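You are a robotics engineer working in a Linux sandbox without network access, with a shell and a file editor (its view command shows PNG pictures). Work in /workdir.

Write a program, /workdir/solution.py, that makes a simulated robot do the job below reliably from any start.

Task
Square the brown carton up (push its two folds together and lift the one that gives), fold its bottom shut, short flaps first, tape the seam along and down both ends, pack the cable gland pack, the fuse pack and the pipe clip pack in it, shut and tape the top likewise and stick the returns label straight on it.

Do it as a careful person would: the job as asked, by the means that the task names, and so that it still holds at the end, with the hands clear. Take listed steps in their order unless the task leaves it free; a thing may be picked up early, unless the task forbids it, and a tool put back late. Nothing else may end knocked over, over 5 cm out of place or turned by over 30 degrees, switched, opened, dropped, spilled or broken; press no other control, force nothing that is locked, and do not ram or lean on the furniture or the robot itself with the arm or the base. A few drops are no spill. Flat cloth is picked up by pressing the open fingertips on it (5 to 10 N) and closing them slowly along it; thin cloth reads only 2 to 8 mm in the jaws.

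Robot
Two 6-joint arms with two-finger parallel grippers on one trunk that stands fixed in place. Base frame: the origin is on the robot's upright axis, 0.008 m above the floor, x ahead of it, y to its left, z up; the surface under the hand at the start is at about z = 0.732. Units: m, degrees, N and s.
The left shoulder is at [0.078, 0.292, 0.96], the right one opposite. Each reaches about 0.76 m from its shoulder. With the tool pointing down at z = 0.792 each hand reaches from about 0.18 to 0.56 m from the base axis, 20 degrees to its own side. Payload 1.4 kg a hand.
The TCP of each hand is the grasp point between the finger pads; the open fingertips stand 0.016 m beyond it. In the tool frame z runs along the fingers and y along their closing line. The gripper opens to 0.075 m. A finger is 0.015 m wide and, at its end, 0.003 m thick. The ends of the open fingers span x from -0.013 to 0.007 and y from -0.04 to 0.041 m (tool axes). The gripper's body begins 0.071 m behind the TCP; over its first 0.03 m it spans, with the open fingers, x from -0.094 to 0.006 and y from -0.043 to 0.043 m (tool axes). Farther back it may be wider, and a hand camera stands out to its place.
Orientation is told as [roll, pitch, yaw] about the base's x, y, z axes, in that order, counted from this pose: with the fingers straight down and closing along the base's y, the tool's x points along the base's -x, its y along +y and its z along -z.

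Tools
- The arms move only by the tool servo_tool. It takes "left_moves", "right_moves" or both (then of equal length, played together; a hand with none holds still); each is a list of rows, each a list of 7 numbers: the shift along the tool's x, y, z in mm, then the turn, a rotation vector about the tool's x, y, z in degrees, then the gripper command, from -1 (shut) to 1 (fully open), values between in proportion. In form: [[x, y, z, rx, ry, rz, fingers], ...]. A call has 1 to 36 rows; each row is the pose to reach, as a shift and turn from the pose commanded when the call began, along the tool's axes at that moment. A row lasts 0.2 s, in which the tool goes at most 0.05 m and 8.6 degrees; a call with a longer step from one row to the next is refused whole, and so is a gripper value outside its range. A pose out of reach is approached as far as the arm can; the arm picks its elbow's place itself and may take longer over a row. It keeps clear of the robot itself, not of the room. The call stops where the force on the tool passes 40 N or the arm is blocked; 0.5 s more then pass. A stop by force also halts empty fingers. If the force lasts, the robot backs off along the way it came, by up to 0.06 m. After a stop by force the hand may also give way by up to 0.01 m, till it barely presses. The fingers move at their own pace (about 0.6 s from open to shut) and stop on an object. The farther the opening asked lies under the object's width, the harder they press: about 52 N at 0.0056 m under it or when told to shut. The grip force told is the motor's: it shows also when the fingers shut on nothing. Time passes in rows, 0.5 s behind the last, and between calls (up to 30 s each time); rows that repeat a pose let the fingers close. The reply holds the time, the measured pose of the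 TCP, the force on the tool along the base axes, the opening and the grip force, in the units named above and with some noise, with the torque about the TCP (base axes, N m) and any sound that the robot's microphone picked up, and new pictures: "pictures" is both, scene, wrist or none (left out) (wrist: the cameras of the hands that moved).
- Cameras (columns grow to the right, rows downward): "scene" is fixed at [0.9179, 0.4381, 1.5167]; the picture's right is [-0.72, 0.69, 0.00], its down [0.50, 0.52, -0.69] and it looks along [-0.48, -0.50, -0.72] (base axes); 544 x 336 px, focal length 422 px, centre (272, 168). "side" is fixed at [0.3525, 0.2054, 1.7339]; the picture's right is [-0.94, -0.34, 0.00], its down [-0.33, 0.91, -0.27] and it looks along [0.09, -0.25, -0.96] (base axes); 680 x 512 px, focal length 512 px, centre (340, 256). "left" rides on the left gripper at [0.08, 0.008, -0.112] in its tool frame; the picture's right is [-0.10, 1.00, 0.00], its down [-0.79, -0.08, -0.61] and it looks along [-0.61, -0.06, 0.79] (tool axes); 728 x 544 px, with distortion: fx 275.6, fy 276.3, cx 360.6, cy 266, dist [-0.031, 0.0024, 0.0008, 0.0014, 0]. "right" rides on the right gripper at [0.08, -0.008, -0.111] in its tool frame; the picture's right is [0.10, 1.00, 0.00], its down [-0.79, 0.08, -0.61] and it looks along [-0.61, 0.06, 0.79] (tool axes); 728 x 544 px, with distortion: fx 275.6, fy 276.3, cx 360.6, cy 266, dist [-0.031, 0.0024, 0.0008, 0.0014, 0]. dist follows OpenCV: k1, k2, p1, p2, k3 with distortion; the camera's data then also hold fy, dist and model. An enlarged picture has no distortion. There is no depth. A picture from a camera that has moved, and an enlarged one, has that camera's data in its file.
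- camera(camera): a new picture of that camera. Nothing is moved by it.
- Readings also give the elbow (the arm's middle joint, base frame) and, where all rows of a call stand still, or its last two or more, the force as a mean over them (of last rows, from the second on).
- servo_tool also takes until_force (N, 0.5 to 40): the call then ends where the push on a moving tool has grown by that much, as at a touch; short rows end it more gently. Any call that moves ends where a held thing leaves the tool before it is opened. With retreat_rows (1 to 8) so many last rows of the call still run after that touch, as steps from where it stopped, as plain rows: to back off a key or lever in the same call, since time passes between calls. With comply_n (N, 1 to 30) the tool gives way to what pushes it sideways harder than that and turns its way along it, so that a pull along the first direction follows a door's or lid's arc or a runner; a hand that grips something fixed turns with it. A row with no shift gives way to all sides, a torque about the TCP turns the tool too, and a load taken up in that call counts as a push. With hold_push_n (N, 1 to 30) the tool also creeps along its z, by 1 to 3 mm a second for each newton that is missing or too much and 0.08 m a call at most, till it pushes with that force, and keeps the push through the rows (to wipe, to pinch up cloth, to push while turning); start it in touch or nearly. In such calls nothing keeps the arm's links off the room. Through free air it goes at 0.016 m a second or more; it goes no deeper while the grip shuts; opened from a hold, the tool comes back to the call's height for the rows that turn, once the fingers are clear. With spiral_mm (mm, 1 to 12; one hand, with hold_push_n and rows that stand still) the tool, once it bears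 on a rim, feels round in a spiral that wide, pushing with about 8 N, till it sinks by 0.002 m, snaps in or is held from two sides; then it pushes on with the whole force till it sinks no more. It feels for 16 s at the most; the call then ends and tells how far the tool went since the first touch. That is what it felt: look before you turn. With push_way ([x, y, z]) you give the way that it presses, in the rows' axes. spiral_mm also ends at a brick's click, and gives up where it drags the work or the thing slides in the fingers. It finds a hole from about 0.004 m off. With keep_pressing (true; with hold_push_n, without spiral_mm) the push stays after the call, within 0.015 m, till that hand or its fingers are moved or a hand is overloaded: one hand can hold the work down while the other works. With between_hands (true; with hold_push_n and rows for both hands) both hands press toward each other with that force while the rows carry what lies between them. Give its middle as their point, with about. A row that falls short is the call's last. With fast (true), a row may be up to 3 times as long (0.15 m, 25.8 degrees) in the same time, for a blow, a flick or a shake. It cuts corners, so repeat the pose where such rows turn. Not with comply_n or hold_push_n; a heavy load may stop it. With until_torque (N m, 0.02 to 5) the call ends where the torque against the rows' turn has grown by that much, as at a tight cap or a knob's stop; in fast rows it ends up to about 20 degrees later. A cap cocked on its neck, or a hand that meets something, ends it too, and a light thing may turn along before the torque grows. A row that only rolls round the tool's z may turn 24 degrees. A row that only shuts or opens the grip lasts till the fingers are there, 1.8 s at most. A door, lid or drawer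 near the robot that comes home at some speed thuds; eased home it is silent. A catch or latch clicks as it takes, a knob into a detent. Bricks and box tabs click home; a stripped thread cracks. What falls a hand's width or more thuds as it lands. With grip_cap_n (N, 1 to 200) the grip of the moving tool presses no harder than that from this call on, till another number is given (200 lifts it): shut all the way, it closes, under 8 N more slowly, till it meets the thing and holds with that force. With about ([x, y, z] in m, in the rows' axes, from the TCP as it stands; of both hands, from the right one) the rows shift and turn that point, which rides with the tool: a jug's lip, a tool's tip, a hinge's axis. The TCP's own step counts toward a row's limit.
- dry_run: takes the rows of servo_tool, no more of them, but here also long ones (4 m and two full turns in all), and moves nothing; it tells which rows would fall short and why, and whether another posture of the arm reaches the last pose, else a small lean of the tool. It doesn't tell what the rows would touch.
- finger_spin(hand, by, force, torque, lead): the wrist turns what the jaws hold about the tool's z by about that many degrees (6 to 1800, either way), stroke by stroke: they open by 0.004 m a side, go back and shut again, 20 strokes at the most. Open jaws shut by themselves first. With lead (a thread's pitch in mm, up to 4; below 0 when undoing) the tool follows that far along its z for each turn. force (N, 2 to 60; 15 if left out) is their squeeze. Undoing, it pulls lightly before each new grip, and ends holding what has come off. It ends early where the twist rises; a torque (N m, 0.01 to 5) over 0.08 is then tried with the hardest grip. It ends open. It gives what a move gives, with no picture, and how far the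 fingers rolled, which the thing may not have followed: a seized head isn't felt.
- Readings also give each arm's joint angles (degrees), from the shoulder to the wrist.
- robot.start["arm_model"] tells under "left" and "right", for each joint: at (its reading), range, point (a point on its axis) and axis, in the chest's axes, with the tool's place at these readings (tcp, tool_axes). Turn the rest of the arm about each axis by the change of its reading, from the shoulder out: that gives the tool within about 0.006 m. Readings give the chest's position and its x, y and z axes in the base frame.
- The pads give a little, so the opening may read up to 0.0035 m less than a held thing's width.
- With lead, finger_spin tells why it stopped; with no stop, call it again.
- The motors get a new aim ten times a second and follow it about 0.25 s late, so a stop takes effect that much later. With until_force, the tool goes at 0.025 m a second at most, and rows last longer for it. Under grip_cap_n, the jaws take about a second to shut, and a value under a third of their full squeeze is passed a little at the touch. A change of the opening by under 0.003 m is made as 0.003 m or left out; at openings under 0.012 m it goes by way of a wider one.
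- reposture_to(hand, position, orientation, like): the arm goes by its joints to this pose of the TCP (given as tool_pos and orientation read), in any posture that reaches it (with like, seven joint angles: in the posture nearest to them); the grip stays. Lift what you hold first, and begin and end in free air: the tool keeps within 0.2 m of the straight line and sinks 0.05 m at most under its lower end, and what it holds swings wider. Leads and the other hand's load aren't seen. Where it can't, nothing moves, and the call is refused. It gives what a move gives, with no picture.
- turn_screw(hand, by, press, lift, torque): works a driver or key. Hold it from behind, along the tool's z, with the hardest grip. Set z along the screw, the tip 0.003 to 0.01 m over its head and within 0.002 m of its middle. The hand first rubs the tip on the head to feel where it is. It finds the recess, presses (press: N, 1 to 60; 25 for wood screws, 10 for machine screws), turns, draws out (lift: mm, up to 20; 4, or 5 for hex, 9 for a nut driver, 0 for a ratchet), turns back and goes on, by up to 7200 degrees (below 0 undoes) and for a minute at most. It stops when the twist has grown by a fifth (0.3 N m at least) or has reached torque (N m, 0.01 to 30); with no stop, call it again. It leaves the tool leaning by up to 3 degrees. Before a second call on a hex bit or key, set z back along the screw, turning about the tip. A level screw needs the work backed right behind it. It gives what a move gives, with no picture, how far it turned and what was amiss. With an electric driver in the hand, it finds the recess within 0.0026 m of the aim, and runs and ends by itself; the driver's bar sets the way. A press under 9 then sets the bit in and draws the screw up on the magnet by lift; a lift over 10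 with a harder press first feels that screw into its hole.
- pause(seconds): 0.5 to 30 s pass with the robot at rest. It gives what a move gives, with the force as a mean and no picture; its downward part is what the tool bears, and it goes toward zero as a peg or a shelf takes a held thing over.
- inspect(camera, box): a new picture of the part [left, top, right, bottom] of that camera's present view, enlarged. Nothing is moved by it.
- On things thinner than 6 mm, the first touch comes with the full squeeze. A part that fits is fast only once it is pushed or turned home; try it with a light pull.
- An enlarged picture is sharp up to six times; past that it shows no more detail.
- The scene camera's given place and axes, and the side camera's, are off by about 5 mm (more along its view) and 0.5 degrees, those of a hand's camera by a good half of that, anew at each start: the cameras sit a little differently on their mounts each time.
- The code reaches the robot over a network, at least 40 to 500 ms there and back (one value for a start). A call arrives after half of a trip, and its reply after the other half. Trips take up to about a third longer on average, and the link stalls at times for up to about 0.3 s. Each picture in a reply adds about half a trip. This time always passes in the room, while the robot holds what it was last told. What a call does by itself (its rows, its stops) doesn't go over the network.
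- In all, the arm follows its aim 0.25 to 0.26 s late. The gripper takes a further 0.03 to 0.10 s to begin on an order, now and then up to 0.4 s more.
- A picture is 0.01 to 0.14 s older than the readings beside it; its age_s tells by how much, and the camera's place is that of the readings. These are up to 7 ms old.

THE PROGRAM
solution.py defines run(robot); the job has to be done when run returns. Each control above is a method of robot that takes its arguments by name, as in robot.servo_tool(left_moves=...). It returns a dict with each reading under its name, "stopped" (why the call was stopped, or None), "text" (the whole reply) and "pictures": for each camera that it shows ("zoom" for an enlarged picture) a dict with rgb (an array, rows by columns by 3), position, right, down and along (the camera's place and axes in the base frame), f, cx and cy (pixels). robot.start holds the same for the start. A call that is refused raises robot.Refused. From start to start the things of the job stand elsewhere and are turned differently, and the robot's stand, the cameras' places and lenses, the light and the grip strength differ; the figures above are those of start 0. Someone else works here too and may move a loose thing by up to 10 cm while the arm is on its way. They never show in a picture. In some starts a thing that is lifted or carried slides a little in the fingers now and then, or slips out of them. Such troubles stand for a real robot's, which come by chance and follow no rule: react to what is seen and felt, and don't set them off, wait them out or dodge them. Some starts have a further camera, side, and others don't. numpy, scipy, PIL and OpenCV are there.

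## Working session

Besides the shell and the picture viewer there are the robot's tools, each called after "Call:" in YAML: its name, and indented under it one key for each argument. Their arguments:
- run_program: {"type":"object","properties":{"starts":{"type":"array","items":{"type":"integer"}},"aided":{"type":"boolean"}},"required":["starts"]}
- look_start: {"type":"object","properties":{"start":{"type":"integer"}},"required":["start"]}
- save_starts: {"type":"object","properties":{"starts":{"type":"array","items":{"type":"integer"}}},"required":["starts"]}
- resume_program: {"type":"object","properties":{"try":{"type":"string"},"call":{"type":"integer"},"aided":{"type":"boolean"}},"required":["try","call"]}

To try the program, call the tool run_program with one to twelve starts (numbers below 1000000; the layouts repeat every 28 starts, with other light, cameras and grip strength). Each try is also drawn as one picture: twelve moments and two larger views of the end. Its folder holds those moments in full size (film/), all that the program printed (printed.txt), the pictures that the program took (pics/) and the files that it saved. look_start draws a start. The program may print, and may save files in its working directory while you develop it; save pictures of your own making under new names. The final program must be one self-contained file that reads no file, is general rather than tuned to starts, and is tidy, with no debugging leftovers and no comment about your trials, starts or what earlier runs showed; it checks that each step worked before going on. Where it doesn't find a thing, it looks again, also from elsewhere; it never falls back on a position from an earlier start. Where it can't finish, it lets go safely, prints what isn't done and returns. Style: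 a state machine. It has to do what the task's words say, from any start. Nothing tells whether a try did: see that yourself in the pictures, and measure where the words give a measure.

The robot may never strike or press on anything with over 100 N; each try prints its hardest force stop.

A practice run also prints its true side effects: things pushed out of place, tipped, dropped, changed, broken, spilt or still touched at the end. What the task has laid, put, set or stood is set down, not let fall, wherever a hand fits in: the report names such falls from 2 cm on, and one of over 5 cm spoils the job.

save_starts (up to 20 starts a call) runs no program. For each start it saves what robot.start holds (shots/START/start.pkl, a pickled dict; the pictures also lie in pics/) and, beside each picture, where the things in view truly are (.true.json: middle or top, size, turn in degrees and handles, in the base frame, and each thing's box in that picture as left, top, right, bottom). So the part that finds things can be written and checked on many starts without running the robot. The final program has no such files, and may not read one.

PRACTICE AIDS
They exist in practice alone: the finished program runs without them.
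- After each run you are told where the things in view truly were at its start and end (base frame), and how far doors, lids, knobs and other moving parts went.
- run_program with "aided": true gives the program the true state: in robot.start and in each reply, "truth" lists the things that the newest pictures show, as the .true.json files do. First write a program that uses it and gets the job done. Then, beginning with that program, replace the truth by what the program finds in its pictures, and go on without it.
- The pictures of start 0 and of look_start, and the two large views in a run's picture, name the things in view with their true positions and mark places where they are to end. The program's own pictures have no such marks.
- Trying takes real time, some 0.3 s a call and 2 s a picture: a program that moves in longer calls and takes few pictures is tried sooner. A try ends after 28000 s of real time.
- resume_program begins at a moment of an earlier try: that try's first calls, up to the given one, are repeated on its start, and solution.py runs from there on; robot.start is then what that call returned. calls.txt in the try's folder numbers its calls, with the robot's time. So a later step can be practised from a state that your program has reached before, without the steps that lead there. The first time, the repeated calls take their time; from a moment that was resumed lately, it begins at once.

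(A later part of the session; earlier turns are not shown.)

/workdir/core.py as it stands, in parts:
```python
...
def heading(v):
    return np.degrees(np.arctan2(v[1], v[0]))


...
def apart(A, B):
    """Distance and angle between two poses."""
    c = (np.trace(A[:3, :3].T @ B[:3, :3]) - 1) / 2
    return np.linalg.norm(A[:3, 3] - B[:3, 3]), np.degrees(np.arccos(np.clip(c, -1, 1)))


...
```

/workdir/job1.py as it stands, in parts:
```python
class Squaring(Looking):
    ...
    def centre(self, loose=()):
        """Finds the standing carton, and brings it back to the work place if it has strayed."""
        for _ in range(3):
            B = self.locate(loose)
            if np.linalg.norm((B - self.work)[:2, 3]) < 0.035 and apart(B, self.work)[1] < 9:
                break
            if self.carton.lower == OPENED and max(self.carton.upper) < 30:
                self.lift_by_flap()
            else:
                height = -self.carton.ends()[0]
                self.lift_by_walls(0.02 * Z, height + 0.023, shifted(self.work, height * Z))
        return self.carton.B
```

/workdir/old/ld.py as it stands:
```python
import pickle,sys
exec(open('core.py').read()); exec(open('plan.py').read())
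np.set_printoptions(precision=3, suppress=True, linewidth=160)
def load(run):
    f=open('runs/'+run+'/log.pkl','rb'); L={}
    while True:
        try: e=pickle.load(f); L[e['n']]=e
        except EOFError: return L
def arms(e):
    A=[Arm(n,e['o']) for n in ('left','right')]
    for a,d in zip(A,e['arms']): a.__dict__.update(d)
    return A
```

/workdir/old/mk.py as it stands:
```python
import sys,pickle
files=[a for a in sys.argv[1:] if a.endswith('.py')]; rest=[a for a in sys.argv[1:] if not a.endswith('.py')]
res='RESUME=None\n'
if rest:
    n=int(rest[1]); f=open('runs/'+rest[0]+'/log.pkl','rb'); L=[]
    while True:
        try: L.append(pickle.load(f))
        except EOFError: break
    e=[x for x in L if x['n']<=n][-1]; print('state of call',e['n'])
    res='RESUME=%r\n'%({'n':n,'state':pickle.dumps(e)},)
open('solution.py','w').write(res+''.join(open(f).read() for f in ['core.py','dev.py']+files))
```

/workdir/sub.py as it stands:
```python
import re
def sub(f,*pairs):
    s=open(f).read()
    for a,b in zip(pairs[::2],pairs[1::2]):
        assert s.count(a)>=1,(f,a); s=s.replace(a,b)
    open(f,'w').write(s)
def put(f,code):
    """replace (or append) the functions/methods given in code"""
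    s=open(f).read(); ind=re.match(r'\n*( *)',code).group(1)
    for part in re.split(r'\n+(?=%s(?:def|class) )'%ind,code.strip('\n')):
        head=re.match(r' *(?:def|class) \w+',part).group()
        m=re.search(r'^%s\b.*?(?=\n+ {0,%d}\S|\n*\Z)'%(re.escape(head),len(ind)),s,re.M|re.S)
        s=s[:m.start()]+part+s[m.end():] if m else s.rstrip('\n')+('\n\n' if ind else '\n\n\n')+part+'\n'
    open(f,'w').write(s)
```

```bash
cd /workdir && python3 - <<'E'
from sub import *
sub('job1.py', "if np.linalg.norm((B - self.work)[:2, 3]) < 0.035 and apart(B, self.work)[1] < 9:",
 "if np.linalg.norm((B - self.work)[:2, 3] - [0.01, 0]) < 0.04 and -7 < heading(B[:, 0]) - heading(self.work[:, 0]) < 10:")
E
python3 mk.py; nproc; cat sm; cat lg
```

```text
2
#!/usr/bin/env python3
"""sm RUN[_start] [n]: states and the first n events of each start"""
import sys,glob,re
for f in sorted(glob.glob('runs/'+sys.argv[1].replace('_','_start')+'*/log.txt')):
    out=[]; st=''; k=0; N=int((sys.argv[2:] or [4])[0]); last=''
    for l in open(f):
        w=l.split()
        if l.startswith('= end'): out.append('END in %s %s'%(last,' '.join(w[2:4])))
        elif l[0]=='=': st=last='%s@%s'%(w[2],w[1])
        elif l[0]=='!' and 'snap' not in l or re.match(r'\w*Error',l):
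            k+=1
            if k<=N or 'Error' in l: out.append((st+' ' if st else '')+re.sub(r"; the commanded.*|stopped in |'|:\d{3,4}",'',l.strip())[:130]); st=''
    print(f.split('start')[1].split('/')[0]+': '+' | '.join(out),'(%d events)'%k)
#!/usr/bin/env python3
"""lg run from to [flags]: log lines between states or call numbers. flags: p position, e error, F force, g gap, l/r one arm, - only events"""
import sys,re,glob
run,a,b=sys.argv[1:4]; fl=(sys.argv[4:] or ['e'])[0]; on=False; last=set(); out=[]; n=0; pw=''
for l in open(glob.glob('runs/'+run.replace('_','_start') +'/log.txt')[0]):
    w=l.split()
    if not w: continue
    if w[0].isdigit(): n=int(w[0])
    if w[0]=='=' and w[2]==a or a.isdigit() and n>=int(a): on=True
    if on and out and (w[0]=='=' and w[2]==b or b.isdigit() and n>int(b)): break
    if not on or w[1:2]==['travel']: continue
    l,_,t=l.strip().partition('#'); t=t.replace('wall ','w').replace('f=','').split(); new=[x for x in t if x not in last or x=='rip']; last=set(t) or last
    if w[0].isdigit():
        if '-' in fl: continue
        l=w[0]+(' '+w[1])*(w[1]!=pw); pw=w[1]
        for m in re.finditer(r'([lr]) (\S+) e (\S+) F (\S+) g (\S+)',' '.join(w)):
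            if m[1] in fl or not set('lr')&set(fl): l+=' '+m[1]+' '.join(k*(k!='e')+v for k,v in zip('peFg',m.groups()[1:]) if k in fl)
    out.append(' '.join([l.strip()[:160]]+new).replace('-0,','0,'))
print(' | '.join(out))
```

Call:
run_program:
  starts: [56,57,58,59,60,61,62,64]
  aided: true

```text
start 56: the program ran to its end; ended at 522 s after 358 calls; force stops 0; side effects: none; picture: runs/094_start56/film.png
truly, at the start (base frame, m): brown carton middle [0.435, -0.124, 0.746], turned -12.0 degrees; cable gland pack middle [0.339, 0.168, 0.764], turned -89.0 degrees; brown carton inside top [0.426, -0.168, 0.823], turned -12.0 degrees; fuse pack middle [0.453, 0.214, 0.754], turned -22.0 degrees; pipe clip pack middle [0.441, 0.32, 0.763], turned 171.0 degrees; returns label middle [0.566, 0.17, 0.82], turned -117.0 degrees; brown carton left bottom flap middle [0.383, -0.2, 0.753], turned to 0.0 degrees (shut 90.0, open 0.0); brown carton left wall middle [0.401, -0.117, 0.753], turned to 2.0 degrees (shut 90.0, open 0.0); brown carton front bottom flap middle [0.417, -0.211, 0.746], turned to 0.0 degrees (shut 90.0, open 0.0); brown carton left top flap middle [0.418, -0.034, 0.753], turned to 0.0 degrees (shut 90.0, open 0.0); brown carton front top flap middle [0.453, -0.037, 0.746], turned to 0.0 degrees (shut 90.0, open 0.0); brown carton back bottom flap middle [0.564, -0.241, 0.755], turned to 0.0 degrees (shut 90.0, open 0.0); brown carton back wall middle [0.582, -0.154, 0.755], turned to 178.0 degrees (shut 90.0, open 0.0); brown carton back top flap middle [0.6, -0.067, 0.755], turned to 0.0 degrees (shut 90.0, open 0.0); brown carton right top flap middle [0.633, -0.078, 0.749], turned to -0.0 degrees (shut 90.0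, open 0.0); blue tape gun middle [0.497, -0.49, 0.773], turned 8.0 degrees
truly, at the end (base frame, m): brown carton middle [0.391, -0.045, 0.871], turned 5.0 degrees; cable gland pack middle [0.526, 0.457, 0.764], turned 120.0 degrees; brown carton inside top [0.384, 0.032, 0.916], turned 5.0 degrees; fuse pack middle [0.453, 0.214, 0.754], turned -22.0 degrees; pipe clip pack middle [0.441, 0.32, 0.763], turned 171.0 degrees; returns label middle [0.566, 0.17, 0.82], turned -117.0 degrees; brown carton left wall middle [0.275, 0.022, 0.871], turned to 87.9 degrees (shut 90.0, open 0.0); brown carton left top flap middle [0.275, 0.022, 0.786], turned to 0.3 degrees (shut 90.0, open 0.0); brown carton left bottom flap middle [0.313, 0.024, 0.918], turned to 89.9 degrees (shut 90.0, open 0.0); brown carton front bottom flap middle [0.387, -0.007, 0.921], turned to 90.2 degrees (shut 90.0, open 0.0); brown carton front top flap middle [0.391, -0.046, 0.782], turned to -1.3 degrees (shut 90.0, open 0.0); brown carton back bottom flap middle [0.386, 0.071, 0.921], turned to 90.2 degrees (shut 90.0, open 0.0); brown carton back wall middle [0.382, 0.109, 0.871], turned to 92.1 degrees (shut 90.0, open 0.0); brown carton back top flap middle [0.382, 0.109, 0.782], turned to -0.5 degrees (shut 90.0, open 0.0); brown carton right bottom flap middle [0.46, 0.04, 0.918], turned to 89.9 degrees (shut 90.0, open 0.0); brown carton right wall middle [0.498, 0.042, 0.871], turned to 87.9 degrees (shut 90.0, open 0.0)
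truly, parts that move: brown carton left bottom flap turns from 90 (shut) to 0 (open) degrees: 0 at the start, 0 to 112.2 on the way, 89.9 at the end; brown carton left wall turns from 90 (shut) to 0 (open) degrees: 2 at the start, 2 to 135 on the way, 87.9 at the end; brown carton front bottom flap turns from 90 (shut) to 0 (open) degrees: 0 at the start, -0.4 to 90.3 on the way, 90.2 at the end; brown carton left top flap turns from 90 (shut) to 0 (open) degrees: 0 at the start, 0 to 0.4 on the way, 0.3 at the end; brown carton front top flap turns from 90 (shut) to 0 (open) degrees: 0 at the start, -4 to 3.4 on the way, -1.3 at the end; brown carton back bottom flap turns from 90 (shut) to 0 (open) degrees: 0 at the start, -8.7 to 90.3 on the way, 90.2 at the end; brown carton back wall turns from 90 (shut) to 0 (open) degrees: 178 at the start, 45 to 178 on the way, 92.1 at the end; brown carton back top flap turns from 90 (shut) to 0 (open) degrees: 0 at the start, -2.1 to 2.2 on the way, -0.5 at the end

start 57: the program ran to its end; ended at 140 s after 79 calls; force stops 0; side effects: none; picture: runs/094_start57/film.png
truly, at the start (base frame, m): brown carton middle [0.42, -0.215, 0.752], turned -111.0 degrees; cable gland pack middle [0.51, -0.009, 0.77], turned 166.0 degrees; brown carton inside top [0.379, -0.198, 0.828], turned -111.0 degrees; fuse pack middle [0.67, -0.187, 0.76], turned -44.0 degrees; pipe clip pack middle [0.605, 0.134, 0.769], turned -127.0 degrees; returns label middle [0.684, -0.005, 0.825], turned -121.0 degrees; brown carton back bottom flap middle [0.283, -0.322, 0.761], turned to 0.0 degrees (shut 90.0, open 0.0); brown carton front bottom flap middle [0.337, -0.182, 0.752], turned to 0.0 degrees (shut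 90.0, open 0.0); brown carton back wall middle [0.366, -0.354, 0.761], turned to 178.0 degrees (shut 90.0, open 0.0); brown carton left bottom flap middle [0.354, -0.151, 0.758], turned to 0.0 degrees (shut 90.0, open 0.0); brown carton right bottom flap middle [0.274, -0.356, 0.754], turned to -0.0 degrees (shut 90.0, open 0.0); brown carton left wall middle [0.433, -0.182, 0.758], turned to 2.0 degrees (shut 90.0, open 0.0); brown carton back top flap middle [0.448, -0.387, 0.761], turned to 0.0 degrees (shut 90.0, open 0.0); brown carton front top flap middle [0.503, -0.247, 0.752], turned to 0.0 degrees (shut 90.0, open 0.0); brown carton left top flap middle [0.512, -0.213, 0.758], turned to 0.0 degrees (shut 90.0, open 0.0); blue tape gun middle [0.245, -0.59, 0.779], turned -33.0 degrees
truly, at the end (base frame, m): brown carton middle [0.42, -0.215, 0.752], turned -111.0 degrees; cable gland pack middle [0.51, -0.009, 0.77], turned 166.0 degrees; brown carton inside top [0.379, -0.198, 0.828], turned -111.0 degrees; fuse pack middle [0.67, -0.187, 0.76], turned -44.0 degrees; pipe clip pack middle [0.605, 0.134, 0.769], turned -127.0 degrees; returns label middle [0.684, -0.005, 0.825], turned -121.0 degrees; brown carton back bottom flap middle [0.283, -0.322, 0.761], turned to 0.0 degrees (shut 90.0, open 0.0); brown carton back wall middle [0.366, -0.354, 0.761], turned to 178.0 degrees (shut 90.0, open 0.0); brown carton front bottom flap middle [0.337, -0.182, 0.752], turned to 0.0 degrees (shut 90.0, open 0.0); brown carton left bottom flap middle [0.354, -0.151, 0.758], turned to 0.0 degrees (shut 90.0, open 0.0); brown carton back top flap middle [0.448, -0.387, 0.761], turned to 0.0 degrees (shut 90.0, open 0.0); brown carton left wall middle [0.433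, -0.182, 0.758], turned to 2.0 degrees (shut 90.0, open 0.0); brown carton front top flap middle [0.503, -0.247, 0.752], turned to 0.0 degrees (shut 90.0, open 0.0); brown carton left top flap middle [0.512, -0.213, 0.758], turned to 0.0 degrees (shut 90.0, open 0.0); blue tape gun middle [0.245, -0.59, 0.779], turned -33.0 degrees; leaflet middle [0.697, -0.413, 0.883], turned -133.0 degrees
truly, parts that move: brown carton back bottom flap turns from 90 (shut) to 0 (open) degrees: 0 at the start, 0 to 0 on the way, 0 at the end; brown carton front bottom flap turns from 90 (shut) to 0 (open) degrees: 0 at the start, 0 to 0 on the way, 0 at the end; brown carton back wall turns from 90 (shut) to 0 (open) degrees: 178 at the start, 178 to 178 on the way, 178 at the end; brown carton left bottom flap turns from 90 (shut) to 0 (open) degrees: 0 at the start, 0 to 0 on the way, 0 at the end; brown carton right bottom flap turns from 90 (shut) to 0 (open) degrees: -0 at the start, -0 to -0 on the way, -0 at the end; brown carton left wall turns from 90 (shut) to 0 (open) degrees: 2 at the start, 2 to 2 on the way, 2 at the end; brown carton back top flap turns from 90 (shut) to 0 (open) degrees: 0 at the start, 0 to 0 on the way, 0 at the end; brown carton front top flap turns from 90 (shut) to 0 (open) degrees: 0 at the start, 0 to 0 on the way, 0 at the end

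start 58: the program ran to its end; ended at 591 s after 426 calls; force stops 0; side effects: none; picture: runs/094_start58/film.png
truly, at the start (base frame, m): brown carton middle [0.43, -0.155, 0.75], turned -107.0 degrees; cable gland pack middle [0.368, 0.135, 0.768], turned -97.0 degrees; brown carton inside top [0.387, -0.142, 0.826], turned -107.0 degrees; fuse pack middle [0.414, 0.031, 0.758], turned 171.0 degrees; pipe clip pack middle [0.374, 0.286, 0.767], turned -104.0 degrees; returns label middle [0.582, 0.178, 0.823], turned -85.0 degrees; brown carton left bottom flap middle [0.359, -0.096, 0.756], turned to 0.0 degrees (shut 90.0, open 0.0); brown carton front bottom flap middle [0.345, -0.129, 0.75], turned to 0.0 degrees (shut 90.0, open 0.0); brown carton left wall middle [0.44, -0.122, 0.756], turned to 2.0 degrees (shut 90.0, open 0.0); brown carton back bottom flap middle [0.3, -0.272, 0.759], turned to 0.0 degrees (shut 90.0, open 0.0); brown carton back wall middle [0.385, -0.298, 0.759], turned to 178.0 degrees (shut 90.0, open 0.0); brown carton left top flap middle [0.521, -0.147, 0.756], turned to 0.0 degrees (shut 90.0, open 0.0); brown carton front top flap middle [0.514, -0.182, 0.75], turned to 0.0 degrees (shut 90.0, open 0.0); brown carton back top flap middle [0.469, -0.325, 0.759], turned to 0.0 degrees (shut 90.0, open 0.0)
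truly, at the end (base frame, m): brown carton middle [0.383, -0.14, 0.903], turned -50.0 degrees; cable gland pack middle [0.518, 0.345, 0.768], turned 106.0 degrees; brown carton inside top [0.417, -0.111, 0.827], turned -50.0 degrees; fuse pack middle [0.455, 0.222, 0.758], turned 61.0 degrees; pipe clip pack middle [0.374, 0.286, 0.767], turned -104.0 degrees; returns label middle [0.582, 0.178, 0.823], turned -85.0 degrees; brown carton front top flap middle [0.315, -0.198, 0.902], turned to 1.5 degrees (shut 90.0, open 0.0); brown carton right top flap middle [0.393, -0.283, 0.827], turned to -0.0 degrees (shut 90.0, open 0.0); brown carton right wall middle [0.457, -0.228, 0.826], turned to 87.5 degrees (shut 90.0, open 0.0); brown carton front bottom flap middle [0.421, -0.108, 0.865], turned to 90.2 degrees (shut 90.0, open 0.0); brown carton left top flap middle [0.248, -0.113, 0.826], turned to -0.0 degrees (shut 90.0, open 0.0); brown carton back top flap middle [0.319, -0.203, 0.75], turned to 1.1 degrees (shut 90.0, open 0.0); blue tape gun middle [0.339, -0.464, 0.777], turned 55.0 degrees; brown carton right bottom flap middle [0.468, -0.169, 0.825], turned to 89.9 degrees (shut 90.0, open 0.0); brown carton left wall middle [0.312, -0.058, 0.826], turned to 87.5 degrees (shut 90.0, open 0.0); brown carton left bottom flap middle [0.373, -0.056, 0.828], turned to 89.9 degrees (shut 90.0, open 0.0)
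truly, parts that move: brown carton left bottom flap turns from 90 (shut) to 0 (open) degrees: 0 at the start, 0 to 116.6 on the way, 89.9 at the end; brown carton front bottom flap turns from 90 (shut) to 0 (open) degrees: 0 at the start, -1.6 to 90.3 on the way, 90.2 at the end; brown carton left wall turns from 90 (shut) to 0 (open) degrees: 2 at the start, 2 to 135 on the way, 87.5 at the end; brown carton back bottom flap turns from 90 (shut) to 0 (open) degrees: 0 at the start, -8.3 to 90.3 on the way, 90.2 at the end; brown carton back wall turns from 90 (shut) to 0 (open) degrees: 178 at the start, 45 to 178 on the way, 92.5 at the end; brown carton left top flap turns from 90 (shut) to 0 (open) degrees: 0 at the start, 0 to 0 on the way, -0 at the end; brown carton front top flap turns from 90 (shut) to 0 (open) degrees: 0 at the start, -2.1 to 6.2 on the way, 1.5 at the end; brown carton back top flap turns from 90 (shut) to 0 (open) degrees: 0 at the start, -1.8 to 6.1 on the way, 1.1 at the end

start 59: the program ran to its end; ended at 397 s after 228 calls; force stops 0; side effects: none; picture: runs/094_start59/film.png
truly, at the start (base frame, m): brown carton middle [0.524, -0.245, 0.734], turned -117.0 degrees; cable gland pack middle [0.476, 0.131, 0.752], turned 18.0 degrees; brown carton inside top [0.484, -0.224, 0.811], turned -117.0 degrees; fuse pack middle [0.309, -0.086, 0.742], turned -89.0 degrees; pipe clip pack middle [0.457, 0.026, 0.751], turned -88.0 degrees; returns label middle [0.585, 0.075, 0.807], turned -93.0 degrees; brown carton back bottom flap middle [0.376, -0.337, 0.743], turned to 0.0 degrees (shut 90.0, open 0.0); brown carton front bottom flap middle [0.445, -0.204, 0.734], turned to 0.0 degrees (shut 90.0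, open 0.0); brown carton left bottom flap middle [0.465, -0.174, 0.741], turned to 0.0 degrees (shut 90.0, open 0.0); brown carton back wall middle [0.455, -0.378, 0.743], turned to 178.0 degrees (shut 90.0, open 0.0); brown carton left wall middle [0.54, -0.214, 0.741], turned to 2.0 degrees (shut 90.0, open 0.0); brown carton back top flap middle [0.533, -0.419, 0.743], turned to 0.0 degrees (shut 90.0, open 0.0); brown carton front top flap middle [0.603, -0.286, 0.734], turned to 0.0 degrees (shut 90.0, open 0.0); brown carton left top flap middle [0.615, -0.253, 0.741], turned to 0.0 degrees (shut 90.0, open 0.0)
truly, at the end (base frame, m): brown carton middle [0.304, 0.057, 0.734], turned -20.0 degrees; cable gland pack middle [0.488, 0.091, 0.752], turned 47.0 degrees; brown carton inside top [0.289, 0.015, 0.811], turned -20.0 degrees; fuse pack middle [0.543, 0.278, 0.742], turned 105.0 degrees; pipe clip pack middle [0.31, 0.331, 0.751], turned 16.0 degrees; returns label middle [0.585, 0.075, 0.807], turned -93.0 degrees; brown carton back top flap middle [0.348, 0.136, 0.887], turned to 0.6 degrees (shut 90.0, open 0.0); brown carton left top flap middle [0.235, 0.172, 0.811], turned to 1.2 degrees (shut 90.0, open 0.0); brown carton back wall middle [0.318, 0.052, 0.887], turned to 95.5 degrees (shut 90.0, open 0.0); brown carton back bottom flap middle [0.287, -0.031, 0.888], turned to -0.8 degrees (shut 90.0, open 0.0); brown carton left wall middle [0.206, 0.093, 0.811], turned to 84.5 degrees (shut 90.0, open 0.0); brown carton right bottom flap middle [0.387, -0.063, 0.81], turned to 0.1 degrees (shut 90.0, open 0.0); brown carton right top flap middle [0.445, 0.096, 0.81], turned to 0.0 degrees (shut 90.0, open 0.0); brown carton front top flap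 middle [0.334, 0.14, 0.735], turned to 1.1 degrees (shut 90.0, open 0.0); brown carton right wall middle [0.416, 0.016, 0.81], turned to 84.5 degrees (shut 90.0, open 0.0); brown carton left bottom flap middle [0.176, 0.013, 0.811], turned to -0.4 degrees (shut 90.0, open 0.0)
truly, parts that move: brown carton back bottom flap turns from 90 (shut) to 0 (open) degrees: 0 at the start, -9.2 to 0 on the way, -0.8 at the end; brown carton front bottom flap turns from 90 (shut) to 0 (open) degrees: 0 at the start, 0 to 1.1 on the way, 1.1 at the end; brown carton left bottom flap turns from 90 (shut) to 0 (open) degrees: 0 at the start, -0.4 to 0.2 on the way, -0.4 at the end; brown carton back wall turns from 90 (shut) to 0 (open) degrees: 178 at the start, 45 to 178 on the way, 95.5 at the end; brown carton left wall turns from 90 (shut) to 0 (open) degrees: 2 at the start, 2 to 135 on the way, 84.5 at the end; brown carton back top flap turns from 90 (shut) to 0 (open) degrees: 0 at the start, -0.9 to 0.6 on the way, 0.6 at the end; brown carton front top flap turns from 90 (shut) to 0 (open) degrees: 0 at the start, 0 to 1.1 on the way, 1.1 at the end; brown carton left top flap turns from 90 (shut) to 0 (open) degrees: 0 at the start, 0 to 1.4 on the way, 1.2 at the end

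start 60: the program ran to its end; ended at 481 s after 265 calls; force stops 0; side effects: pk carton back is still touched; pk carton back bottom is still touched; pk carton left bottom is still touched; picture: runs/094_start60/film.png
truly, at the start (base frame, m): brown carton middle [0.506, -0.135, 0.741], turned -99.0 degrees; cable gland pack middle [0.426, 0.119, 0.759], turned -104.0 degrees; brown carton inside top [0.462, -0.129, 0.817], turned -99.0 degrees; fuse pack middle [0.558, 0.279, 0.749], turned 93.0 degrees; pipe clip pack middle [0.435, 0.22, 0.758], turned 162.0 degrees; returns label middle [0.623, 0.134, 0.814], turned -97.0 degrees; brown carton front bottom flap middle [0.418, -0.122, 0.741], turned to 0.0 degrees (shut 90.0, open 0.0); brown carton left bottom flap middle [0.427, -0.088, 0.747], turned to 0.0 degrees (shut 90.0, open 0.0); brown carton back bottom flap middle [0.395, -0.27, 0.75], turned to 0.0 degrees (shut 90.0, open 0.0); brown carton left wall middle [0.511, -0.101, 0.747], turned to 2.0 degrees (shut 90.0, open 0.0); brown carton back wall middle [0.483, -0.283, 0.75], turned to 178.0 degrees (shut 90.0, open 0.0); label feeder middle [0.648, 0.131, 0.776], turned -97.0 degrees; brown carton left top flap middle [0.595, -0.113, 0.747], turned to 0.0 degrees (shut 90.0, open 0.0); brown carton front top flap middle [0.594, -0.149, 0.741], turned to 0.0 degrees (shut 90.0, open 0.0); brown carton back top flap middle [0.571, -0.297, 0.75], turned to 0.0 degrees (shut 90.0, open 0.0)
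truly, at the end (base frame, m): brown carton middle [0.34, 0.139, 0.939], turned 1.0 degrees; cable gland pack middle [0.457, 0.397, 0.759], turned 135.0 degrees; brown carton inside top [0.359, 0.223, 0.959], turned 1.0 degrees; fuse pack middle [0.558, 0.279, 0.749], turned 93.0 degrees; pipe clip pack middle [0.435, 0.222, 0.758], turned 159.0 degrees; returns label middle [0.623, 0.134, 0.814], turned -97.0 degrees; brown carton left bottom flap middle [0.313, 0.224, 1.018], turned to 79.6 degrees (shut 90.0, open 0.0); brown carton left wall middle [0.249, 0.213, 1.008], turned to 89.8 degrees (shut 90.0, open 0.0); brown carton back bottom flap middle [0.379, 0.299, 0.98], turned to 12.0 degrees (shut 90.0, open 0.0); brown carton back wall middle [0.317, 0.289, 0.918], turned to 90.2 degrees (shut 90.0, open 0.0); brown carton left top flap middle [0.191, 0.196, 0.949], turned to -0.0 degrees (shut 90.0, open 0.0); brown carton front bottom flap middle [0.401, 0.16, 1.0], turned to 4.7 degrees (shut 90.0, open 0.0); brown carton back top flap middle [0.255, 0.27, 0.857], turned to 1.3 degrees (shut 90.0, open 0.0); brown carton right bottom flap middle [0.419, 0.226, 0.914], turned to 77.5 degrees (shut 90.0, open 0.0); brown carton right wall middle [0.407, 0.215, 0.849], turned to 89.8 degrees (shut 90.0, open 0.0); brown carton front top flap middle [0.278, 0.121, 0.877], turned to 0.7 degrees (shut 90.0, open 0.0)
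truly, parts that move: brown carton front bottom flap turns from 90 (shut) to 0 (open) degrees: 0 at the start, 0 to 17.3 on the way, 4.7 at the end; brown carton left bottom flap turns from 90 (shut) to 0 (open) degrees: 0 at the start, 0 to 116.9 on the way, 79.6 at the end; brown carton back bottom flap turns from 90 (shut) to 0 (open) degrees: 0 at the start, -8.3 to 54.3 on the way, 12 at the end; brown carton left wall turns from 90 (shut) to 0 (open) degrees: 2 at the start, 2 to 135 on the way, 89.8 at the end; brown carton back wall turns from 90 (shut) to 0 (open) degrees: 178 at the start, 45 to 178 on the way, 90.2 at the end; brown carton left top flap turns from 90 (shut) to 0 (open) degrees: 0 at the start, 0 to 0 on the way, -0 at the end; brown carton front top flap turns from 90 (shut) to 0 (open) degrees: 0 at the start, 0 to 2.3 on the way, 0.7 at the end; brown carton back top flap turns from 90 (shut) to 0 (open) degrees: 0 at the start, -0.6 to 2.1 on the way, 1.3 at the end

start 61: the program did not end by itself; ended at 115 s after 55 calls; force stops 0; side effects: none; picture: runs/094_start61/film.png
truly, at the start (base frame, m): brown carton middle [0.491, -0.109, 0.74], turned -91.0 degrees; cable gland pack middle [0.472, 0.134, 0.759], turned -115.0 degrees; brown carton inside top [0.446, -0.108, 0.817], turned -91.0 degrees; fuse pack middle [0.538, 0.29, 0.749], turned -139.0 degrees; pipe clip pack middle [0.41, 0.298, 0.758], turned 146.0 degrees; returns label middle [0.645, 0.103, 0.814], turned -100.0 degrees; brown carton left bottom flap middle [0.406, -0.072, 0.747], turned to 0.0 degrees (shut 90.0, open 0.0); brown carton front bottom flap middle [0.402, -0.107, 0.74], turned to 0.0 degrees (shut 90.0, open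 0.0); brown carton back bottom flap middle [0.399, -0.257, 0.75], turned to 0.0 degrees (shut 90.0, open 0.0); brown carton left wall middle [0.491, -0.074, 0.747], turned to 2.0 degrees (shut 90.0, open 0.0); brown carton right bottom flap middle [0.402, -0.292, 0.743], turned to -0.0 degrees (shut 90.0, open 0.0); brown carton back wall middle [0.488, -0.259, 0.75], turned to 178.0 degrees (shut 90.0, open 0.0); brown carton right wall middle [0.487, -0.294, 0.743], turned to 2.0 degrees (shut 90.0, open 0.0); brown carton left top flap middle [0.576, -0.075, 0.747], turned to 0.0 degrees (shut 90.0, open 0.0); brown carton front top flap middle [0.579, -0.11, 0.74], turned to 0.0 degrees (shut 90.0, open 0.0); brown carton back top flap middle [0.577, -0.26, 0.75], turned to 0.0 degrees (shut 90.0, open 0.0)
truly, at the end (base frame, m): brown carton middle [0.491, -0.109, 0.74], turned -91.0 degrees; cable gland pack middle [0.472, 0.134, 0.759], turned -115.0 degrees; brown carton inside top [0.446, -0.108, 0.817], turned -91.0 degrees; fuse pack middle [0.538, 0.29, 0.749], turned -139.0 degrees; pipe clip pack middle [0.41, 0.298, 0.758], turned 146.0 degrees; returns label middle [0.645, 0.103, 0.814], turned -100.0 degrees; brown carton right bottom flap middle [0.402, -0.292, 0.743], turned to -0.0 degrees (shut 90.0, open 0.0); brown carton back bottom flap middle [0.399, -0.257, 0.75], turned to 0.0 degrees (shut 90.0, open 0.0); brown carton right wall middle [0.487, -0.294, 0.743], turned to 2.0 degrees (shut 90.0, open 0.0); brown carton back wall middle [0.488, -0.259, 0.75], turned to 178.0 degrees (shut 90.0, open 0.0); brown carton front bottom flap middle [0.402, -0.107, 0.74], turned to 0.0 degrees (shut 90.0, open 0.0); brown carton right top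 flap middle [0.572, -0.295, 0.743], turned to -0.0 degrees (shut 90.0, open 0.0); blue tape gun middle [0.577, -0.46, 0.768], turned 19.0 degrees; brown carton back top flap middle [0.577, -0.26, 0.75], turned to 0.0 degrees (shut 90.0, open 0.0); brown carton left bottom flap middle [0.406, -0.072, 0.747], turned to 0.0 degrees (shut 90.0, open 0.0)
truly, parts that move: brown carton left bottom flap turns from 90 (shut) to 0 (open) degrees: 0 at the start, 0 to 0 on the way, 0 at the end; brown carton front bottom flap turns from 90 (shut) to 0 (open) degrees: 0 at the start, 0 to 0 on the way, 0 at the end; brown carton back bottom flap turns from 90 (shut) to 0 (open) degrees: 0 at the start, 0 to 0 on the way, 0 at the end; brown carton left wall turns from 90 (shut) to 0 (open) degrees: 2 at the start, 2 to 2 on the way, 2 at the end; brown carton right bottom flap turns from 90 (shut) to 0 (open) degrees: -0 at the start, -0 to -0 on the way, -0 at the end; brown carton back wall turns from 90 (shut) to 0 (open) degrees: 178 at the start, 178 to 178 on the way, 178 at the end; brown carton right wall turns from 90 (shut) to 0 (open) degrees: 2 at the start, 2 to 2 on the way, 2 at the end; brown carton left top flap turns from 90 (shut) to 0 (open) degrees: 0 at the start, 0 to 0 on the way, 0 at the end

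start 62: the program ran to its end; ended at 293 s after 208 calls; force stops 0; side effects: none; picture: runs/094_start62/film.png
truly, at the start (base frame, m): brown carton middle [0.315, -0.141, 0.749], turned -139.0 degrees; cable gland pack middle [0.383, 0.107, 0.767], turned -81.0 degrees; brown carton inside top [0.286, -0.108, 0.825], turned -139.0 degrees; fuse pack middle [0.493, 0.05, 0.757], turned -87.0 degrees; pipe clip pack middle [0.618, 0.135, 0.766], turned -108.0 degrees; returns label middle [0.623, -0.066, 0.822], turned -108.0 degrees; brown carton left wall middle [0.342, -0.119, 0.755], turned to 2.0 degrees (shut 90.0, open 0.0); brown carton back wall middle [0.201, -0.239, 0.758], turned to 178.0 degrees (shut 90.0, open 0.0); brown carton front top flap middle [0.373, -0.209, 0.749], turned to 0.0 degrees (shut 90.0, open 0.0); brown carton left top flap middle [0.397, -0.183, 0.755], turned to 0.0 degrees (shut 90.0, open 0.0); brown carton front bottom flap middle [0.257, -0.074, 0.749], turned to 0.0 degrees (shut 90.0, open 0.0); brown carton left bottom flap middle [0.286, -0.054, 0.755], turned to 0.0 degrees (shut 90.0, open 0.0); brown carton back top flap middle [0.259, -0.306, 0.758], turned to 0.0 degrees (shut 90.0, open 0.0); brown carton back bottom flap middle [0.143, -0.171, 0.758], turned to 0.0 degrees (shut 90.0, open 0.0); blue tape gun middle [0.203, -0.498, 0.776], turned -9.0 degrees; label feeder middle [0.648, -0.074, 0.784], turned -108.0 degrees
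truly, at the end (base frame, m): brown carton middle [0.437, -0.127, 0.791], turned -105.0 degrees; cable gland pack middle [0.559, 0.283, 0.767], turned 105.0 degrees; brown carton inside top [0.384, -0.141, 0.861], turned -105.0 degrees; fuse pack middle [0.461, 0.204, 0.757], turned -120.0 degrees; pipe clip pack middle [0.618, 0.135, 0.766], turned -108.0 degrees; returns label middle [0.623, -0.066, 0.822], turned -108.0 degrees; brown carton back bottom flap middle [0.323, -0.191, 0.911], turned to 0.0 degrees (shut 90.0, open 0.0); brown carton back wall middle [0.409, -0.214, 0.914], turned to 105.6 degrees (shut 90.0, open 0.0); brown carton back top flap middle [0.494, -0.238, 0.916], turned to 0.5 degrees (shut 90.0, open 0.0); brown carton right bottom flap middle [0.315, -0.248, 0.808], turned to -0.0 degrees (shut 90.0, open 0.0); brown carton right wall middle [0.397, -0.271, 0.811], turned to 74.4 degrees (shut 90.0, open 0.0); brown carton right top flap middle [0.478, -0.293, 0.813], turned to -0.1 degrees (shut 90.0, open 0.0); brown carton left bottom flap middle [0.367, -0.048, 0.891], turned to 0.3 degrees (shut 90.0, open 0.0); brown carton left wall middle [0.449, -0.07, 0.894], turned to 74.4 degrees (shut 90.0, open 0.0); brown carton front bottom flap middle [0.351, -0.103, 0.789], turned to 1.2 degrees (shut 90.0, open 0.0); brown carton left top flap middle [0.531, -0.092, 0.896], turned to 0.0 degrees (shut 90.0, open 0.0)
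truly, parts that move: brown carton left wall turns from 90 (shut) to 0 (open) degrees: 2 at the start, 2 to 135 on the way, 74.4 at the end; brown carton back wall turns from 90 (shut) to 0 (open) degrees: 178 at the start, 45 to 178 on the way, 105.6 at the end; brown carton front top flap turns from 90 (shut) to 0 (open) degrees: 0 at the start, 0 to 1.1 on the way, 1.1 at the end; brown carton left top flap turns from 90 (shut) to 0 (open) degrees: 0 at the start, 0 to 0 on the way, 0 at the end; brown carton front bottom flap turns from 90 (shut) to 0 (open) degrees: 0 at the start, 0 to 2 on the way, 1.2 at the end; brown carton left bottom flap turns from 90 (shut) to 0 (open) degrees: 0 at the start, 0 to 0.3 on the way, 0.3 at the end; brown carton back top flap turns from 90 (shut) to 0 (open) degrees: 0 at the start, 0 to 0.5 on the way, 0.5 at the end; brown carton back bottom flap turns from 90 (shut) to 0 (open) degrees: 0 at the start, 0 to 0 on the way, 0 at the end

start 64: the program ran to its end; ended at 766 s after 438 calls; force stops 0; side effects: none; picture: runs/094_start64/film.png
truly, at the start (base frame, m): brown carton middle [0.355, 0.005, 0.741], turned -73.0 degrees; cable gland pack middle [0.27, 0.205, 0.759], turned -87.0 degrees; brown carton inside top [0.313, -0.009, 0.818], turned -73.0 degrees; fuse pack middle [0.366, 0.348, 0.749], turned 54.0 degrees; pipe clip pack middle [0.441, 0.25, 0.758], turned -70.0 degrees; returns label middle [0.556, 0.269, 0.814], turned -81.0 degrees; brown carton left bottom flap middle [0.264, 0.013, 0.748], turned to 0.0 degrees (shut 90.0, open 0.0); brown carton front bottom flap middle [0.27, -0.022, 0.741], turned to 0.0 degrees (shut 90.0, open 0.0); brown carton left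 wall middle [0.345, 0.038, 0.748], turned to 2.0 degrees (shut 90.0, open 0.0); brown carton back bottom flap middle [0.315, -0.165, 0.75], turned to 0.0 degrees (shut 90.0, open 0.0); brown carton left top flap middle [0.426, 0.064, 0.748], turned to 0.0 degrees (shut 90.0, open 0.0); brown carton front top flap middle [0.44, 0.031, 0.741], turned to 0.0 degrees (shut 90.0, open 0.0); brown carton back wall middle [0.4, -0.138, 0.75], turned to 178.0 degrees (shut 90.0, open 0.0); brown carton right wall middle [0.41, -0.172, 0.744], turned to 2.0 degrees (shut 90.0, open 0.0); brown carton back top flap middle [0.485, -0.112, 0.75], turned to 0.0 degrees (shut 90.0, open 0.0); label feeder middle [0.582, 0.273, 0.777], turned -81.0 degrees
truly, at the end (base frame, m): brown carton middle [0.38, -0.147, 0.895], turned -55.0 degrees; cable gland pack middle [0.27, 0.205, 0.759], turned -87.0 degrees; brown carton inside top [0.417, -0.121, 0.818], turned -55.0 degrees; fuse pack middle [0.366, 0.348, 0.749], turned 54.0 degrees; pipe clip pack middle [0.44, 0.25, 0.758], turned -70.0 degrees; returns label middle [0.556, 0.269, 0.814], turned -81.0 degrees; brown carton front top flap middle [0.308, -0.198, 0.894], turned to 1.3 degrees (shut 90.0, open 0.0); brown carton right top flap middle [0.376, -0.289, 0.818], turned to -0.0 degrees (shut 90.0, open 0.0); brown carton right wall middle [0.446, -0.24, 0.818], turned to 88.5 degrees (shut 90.0, open 0.0); brown carton front bottom flap middle [0.422, -0.118, 0.857], turned to 90.2 degrees (shut 90.0, open 0.0); brown carton right bottom flap middle [0.462, -0.182, 0.817], turned to 89.9 degrees (shut 90.0, open 0.0); brown carton left top flap middle [0.247, -0.106, 0.818], turned to -0.0 degrees (shut 90.0,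 open 0.0); brown carton back top flap middle [0.31, -0.201, 0.742], turned to 1.2 degrees (shut 90.0, open 0.0); brown carton left wall middle [0.317, -0.057, 0.818], turned to 88.5 degrees (shut 90.0, open 0.0); brown carton left bottom flap middle [0.377, -0.061, 0.819], turned to 89.9 degrees (shut 90.0, open 0.0); brown carton back bottom flap middle [0.424, -0.121, 0.779], turned to 90.2 degrees (shut 90.0, open 0.0)
truly, parts that move: brown carton left bottom flap turns from 90 (shut) to 0 (open) degrees: 0 at the start, 0 to 117.7 on the way, 89.9 at the end; brown carton front bottom flap turns from 90 (shut) to 0 (open) degrees: 0 at the start, -0.1 to 90.3 on the way, 90.2 at the end; brown carton left wall turns from 90 (shut) to 0 (open) degrees: 2 at the start, 2 to 135 on the way, 88.5 at the end; brown carton back bottom flap turns from 90 (shut) to 0 (open) degrees: 0 at the start, -8.9 to 90.3 on the way, 90.2 at the end; brown carton left top flap turns from 90 (shut) to 0 (open) degrees: 0 at the start, 0 to 0 on the way, -0 at the end; brown carton front top flap turns from 90 (shut) to 0 (open) degrees: 0 at the start, -1.5 to 6.1 on the way, 1.3 at the end; brown carton back wall turns from 90 (shut) to 0 (open) degrees: 178 at the start, 45 to 178 on the way, 91.5 at the end; brown carton right wall turns from 90 (shut) to 0 (open) degrees: 2 at the start, 2 to 135 on the way, 88.5 at the end
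```

```bash
cd /workdir && ./sm 094 5; ls runs/094_start61; tail -c 600 runs/094_start61/printed.txt; tail -3 runs/094_start61/log.txt | cut -c1-200; free -g | head -2
```

```text
56: fold_long_flaps@188 !STOP 202 row 6 (left hand): the held thing left the tool | !STOP 203 row 2 (left hand): the held thing left the tool | finish_tape@290 !reach 332 left [22. 57. 31. 89. 51. 85.] | turn@352 !SETBACK 352 the right arm has no room [turn, lift_by_walls, plan_lift, __init__] | !SHORT 357 left  row 4 (row 4: the arm would meet the robots body; short by 0.011 m and 0.0 degrees) | END in turn@352 358 670s (5 events)
57: arrange@55 !SETBACK 58 the left arm cannot reach [arrange, put_aside, fetch, plan_aside, plan_carry, rate_holds, __init__] | !reach 60 right [-20.  -5.  82.  91.  90.   1.] | !SHORT 60 right row 6 (row 6: joint 4 at its end (1 is at the shoulder); short by 0.013 m and 0.0 degrees) | arrange@63 !SETBACK 66 the left arm cannot reach [arrange, put_aside, fetch, plan_aside, plan_carry, rate_holds, __init__] | !reach 70 left [ 1. -7. 83. 91. 93. -3.] | END in arrange@71 79 186s (7 events)
58: fold_long_flaps@213 !STOP 227 row 5 (left hand): the held thing left the tool | !STOP 228 row 1 (left hand): the held thing left the tool | turn@387 !SETBACK 400 the carton has slipped from between the hands [turn, lift_by_walls, lead] | !reach 402 right [-12.  45.  70.  89.  21.  34.] | stand@411 !SETBACK 411 the left arm has no room [stand, lift_by_flap, plan_stand, __init__] | END in stand@421 426 716s (11 events)
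59: measure@6 !SETBACK 18 no free way for the left arm [measure, travel] | stand@186 !SHORT 195 left  row 4 (row 4: the arm would meet the other arm; short by 0.025 m and 4.0 degrees) | !SETBACK 196 an arm has met something [stand, lift_by_flap, go, move, play, play] | stand@202 !SETBACK 210 the flap was missed [stand, lift_by_flap] | stand@215 !SETBACK 223 the flap was missed [stand, lift_by_flap] | END in stand@215 228 412s (5 events)
60: fold_long_flaps@193 !SETBACK 219 a long flap is caught [fold_long_flaps, shut_flap] | fold_long_flaps@225 !SETBACK 239 the carton is not as it should be [fold_long_flaps, centre, locate] | fold_long_flaps@245 !SETBACK 259 the carton is not as it should be [fold_long_flaps, centre, locate] | END in fold_long_flaps@245 265 579s (3 events)
61:  (0 events)
62: square@104 !SETBACK 146 the carton is not as it should be [square, locate] | arrange@151 !SETBACK 165 the carton is not to be seen [arrange, sight, seek] | !reach 167 right [-0. -6. 81. 90. 90.  3.] | !SHORT 167 right row 6 (row 6: joint 4 at its end (1 is at the shoulder); short by 0.01 m and 0.0 degrees) | arrange@170 !SETBACK 184 the carton is not to be seen [arrange, sight, seek] | END in arrange@189 208 351s (7 events)
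64: fold_long_flaps@166 !SETBACK 214 a long flap is caught [fold_long_flaps, shut_flap] | turn@375 !SETBACK 388 the carton has slipped from between the hands [turn, lift_by_walls, lead] | turn@399 !SETBACK 412 the carton has slipped from between the hands [turn, lift_by_walls, lead] | stand@423 !SETBACK 423 the left arm has no room [stand, lift_by_flap, plan_stand, __init__] | stand@428 !SETBACK 428 the left arm has no room [stand, lift_by_flap, plan_stand, __init__] | END in stand@433 438 827s (10 events)
calls.txt
film
film.png
log.pkl
log.txt
pics
printed.txt
solution.py
  51 travel r 290,-381,1022 e -3,4,-0 F -0,-0,-0 g 0 # wall 2  @490,-184,745 y-91 t0 
= 52 arrange 128s wall 2  @490,-184,745 y-91 t0
~ 55 carton True 3 share 0.98 ('485,-186', -91) ('491,-109,740', -91.0)
               total        used        free      shared  buff/cache   available
Mem:               3           0           3           0           0           3
```

```bash
cd /workdir && ./lg 094_58 387 412 peF | cut -c1-2600; echo; ./lg 094_64 375 424 e | cut -c1-2600
```

```text
~ 393 carton 0.8461538461538461 4 share 0.85 425,-89,874 y-40.1 c92 0,0,0,0 w88 bb90 fb90 lb90 rb90 @422,-84,874 y-40 t90 | 394 settle lp280,-37,858 -3,-1,-2 F4,-6,-3 rp494,-215,859 -1,2,-1 F-2,-3,0 | 395 lp283,-38,864 1,-2,4 F5,-6,-4 rp495,-218,857 0,-1,-3 F-1,-2,0 | 396 lp282,-35,860 0,0,0 F5,-6,-5 rp496,-219,857 1,-2,-3 F-1,-2,1 | 397 lead lp302,-51,857 1,1,-3 F6,-7,-5 rp477,-206,857 0,-5,-3 F2,2,-0 @422,-83,874 | 398 lp303,-50,857 2,1,-3 F5,-6,-3 rp476,-206,857 0,-5,-3 F0,4,-0 @421,-83,875 | 399 lp304,-50,858 3,1,-2 F8,-8,-3 rp475,-205,857 -1,-4,-3 F-3,6,-0 @420,-84,875 | 400 lp313,-63,960 11,-11,28 F3,-2,-0 rp465,-187,935 -11,14,3 F-2,-1,1 @385,-143,826 y-50 t180 | !SETBACK 400 the carton has slipped from between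 the hands ['turn:2122', 'lift_by_walls:1880', 'lead:1870'] | turn: the carton has slipped from between the hands | 401 recover lp313,-64,963 0,-1,2 F2,-2,-1 rp465,-187,935 -1,0,0 F-1,-1,1 | !reach 402 right [-12.  45.  70.  89.  21.  34.] | 402 withdraw rp466,-198,995 1,2,1 F-3,-2,1 | 404 lp279,-16,975 1,1,-1 F0,0,-0 | = 405 turn 694s wall 88 fbf=90 lbf=90 rbf=90 @383,-140,903 y-50 t180 | ~ 411 carton 0.0 4 share 0.41 425,-89,874 y-40.1 c92 0,0,0,0 | ~ 411 carton 0.793713163064833 4 share 0.79 387,-147,826 y-49.9 c92 0,0,0,0 | ~ 411 carton 0.0 4 share 0.41 457,-69,874 y-40.1 c92 0,0,0,0 | = 411 turn 702s wall 88 bbf=90 fbf=90 lbf=90 rbf=90 @385,-143,826 y-50 t180 | = 411 stand 702s wall 88 bbf=90 fbf=90 lbf=90 rbf=90 @385,-143,826 y-50 t180 | !SETBACK 411 the left arm has no room ['stand:1835', 'lift_by_flap:1841', 'plan_stand:1197', '__init__:507'] | stand: the left arm has no room | 412 recover lp285,-35,850 1,3,-4 F-1,1,1 rp500,-223,859 1,0,-2 F0,0,-0

~ 381 carton 0.9258555133079848 4 share 0.93 431,-101,867 y-41.9 c92 0,0,0,0 w89 bb90 fb90 ft2 lb90 rb90 @437,-100,866 y-42 t90 | 382 settle l1,2,-0 r-2,1,1 | 383 r2,0,3 | 384 r2,0,0 | 385 lead l-3,-1,-1 r4,-3,-2 @435,-98,866 y-43 | 386 l-2,-1,-2 r2,-2,-1 @434,-97,866 | 387 l-1,-1,-1 r2,-1,-2 @434,-98,866 | 388 l14,-12,37 r-25,19,3 @426,-88,866 y-45 | !SETBACK 388 the carton has slipped from between the hands ['turn:2122', 'lift_by_walls:1880', 'lead:1870'] | turn: the carton has slipped from between the hands | 389 recover l1,-1,4 r-1,1,1 | 390 withdraw r-2,0,0 | 392 l1,1,2 | = 393 turn 775s wall 89 bbf=90 fbf=90 lbf=90 rbf=90 @426,-88,866 y-45 t90 | ~ 399 carton 0.9266666666666666 4 share 0.93 419,-89,867 y-44.3 c92 0,0,0,0 | = 399 turn 783s wall 89 bbf=90 fbf=90 lbf=90 rbf=90 @426,-88,866 y-45 t90 | ~ 405 carton 0.9153543307086615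 4 share 0.92 419,-90,867 y-44.5 c92 0,0,0,0 | 406 settle l-1,-1,2 | 407 l-2,0,-2 | 408 l1,-1,-1 | 409 lead l-2,0,-3 r2,-2,-2 | 410 l-1,0,-4 r1,-1,-2 y-44 | 411 l0,0,-4 r0,0,-2 @422,-89,866 y-43 | 412 l7,-13,30 r-14,16,4 w88 @381,-148,818 y-55 t180 | !SETBACK 412 the carton has slipped from between the hands ['turn:2122', 'lift_by_walls:1880', 'lead:1870'] | turn: the carton has slipped from between the hands | 413 recover l-1,-2,3 r-1,0,-0 | 414 withdraw r-2,1,1 | 416 l1,1,0 | = 417 turn 803s wall 88 bbf=90 fbf=90 lbf=90 rbf=90 @380,-147,895 y-55 t180 | ~ 423 carton 0.0 4 share 0.42 419,-90,867 y-44.5 c92 0,0,0,0 | ~ 423 carton 0.8765432098765432 4 share 0.88 374,-150,820 y-54.7 c91 0,0,0,0 | ~ 423 carton 0.0 4 share 0.42 457,-69,867 y-44.5 c92 0,0,0,0 | = 423 turn 813s wall 88 bbf=90 fbf=90 lbf=90 rbf=90 @381,-148,818 y-55 t180 | = 423 stand 813s wall 88 bbf=90 fbf=90 lbf=90 rbf=90 @381,-148,818 y-55 t180 | !SETBACK 423 the left arm has no room ['stand:1835', 'lift_by_flap:1841', 'plan_stand:1197', '__init__:507'] | stand: the left arm has no room | 424 recover l-2,1,-1 r-1,0,-1
```

```bash
cd /workdir && cat ld.py
```

```text
import mk,sys,glob
exec(compile(mk.source()+open('dev.py').read(),'solution.py','exec')); print=_print
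def load(run,kind): return [(n,loads(b)) for k,n,b in mk.records(run) if k==kind]
def state(run,name,k=0): return [e for n,e in load(run,'state') if e['state']==name][k]
def draw(v,*shapes,w=None):
    im=(v.rgb*(1-0.4*v.hidden[...,None]*[0,1,0])).clip(0,255).astype('u1')[...,::-1].copy()
    for pieces,c in zip(shapes,[(0,255,0),(0,0,255),(255,0,255)]*9):
        for p in v.project(v.outline(pieces,0.006)[0]): cv2.circle(im,(int(p[0]+.5),int(p[1]+.5)),1,c,-1)
    return im
def sheet(ims,cols,w):
    h=w*3//4; o=[]
    for i in ims:
        k=min(w/i.shape[1],h/i.shape[0]); i=cv2.resize(i,None,fx=k,fy=k,interpolation=cv2.INTER_AREA)[:h,:w]; c=np.zeros((h,w,3),'u1'); c[:i.shape[0],:i.shape[1]]=i; o.append(c)
    o+=[o[0]*0]*(-len(o)%cols); cv2.imwrite('v/m.png',np.vstack([np.hstack(o[i:i+cols]) for i in range(0,len(o),cols)]))
def true_pose(name,T):
    t=T[{'carton':'brown carton','tape gun':'blue tape gun'}.get(name,name)]; R=rot(Z,t['yaw'])
    p=np.array(t['centre'])+R@{'carton':[.075,0,0],'tape gun':[.038,.003,0],'leaflet':[0,-.0965,0]}.get(name,[0,0,0]); p[2]=T['fuse pack']['foot_top_z'][0]
    return pose(p,R)
def exact(T):
    ref={'':(0,0),' left wall':(-.035,0),' back wall':(.15,0),' right wall':(.185,0)}
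    for e,s in (('top',1),('bottom',-1)): ref.update({' front %s flap'%e:(0,s*.088),' back %s flap'%e:(.15,s*.088),' left %s flap'%e:(-.035,s*.0845),' right %s flap'%e:(.185,s*.0845)})
    a=np.array([(*v,0) for k,v in ref.items() if 'brown carton'+k in T])-[.075,0,0]; b=np.array([T['brown carton'+k]['centre'] for k in ref if 'brown carton'+k in T])
    r=least_squares(lambda x:(app(place(x,0),a)-b)[:,:2].ravel(),[*b.mean(0)[:2],T['brown carton']['yaw']]); return np.r_[r.x,T['brown carton']['centre'][2]-.002]
def fits(run,*ns,w=400,cols=4):
    V={n:e['view'] for n,e in [(n,loads(b)) for k,n,b in mk.records(run) if k=='view' and any(m-5<=n<=m for m in ns)]}
    sheet([draw(V[k],e['pieces']) for n,e in load(run,'fit') if n in ns for k in e['views']],cols,w)
def arms_at(run,m): return [loads(b)['arms'] for k,n,b in mk.records(run) if k in('move','view') and n==m][0]
def pics(run,*ns): return [loads(b)['view'].rgb.clip(0,255).astype('u1')[...,::-1] for k,n,b in mk.records(run.replace('_','_start')) if k=='view' and n in ns]
```

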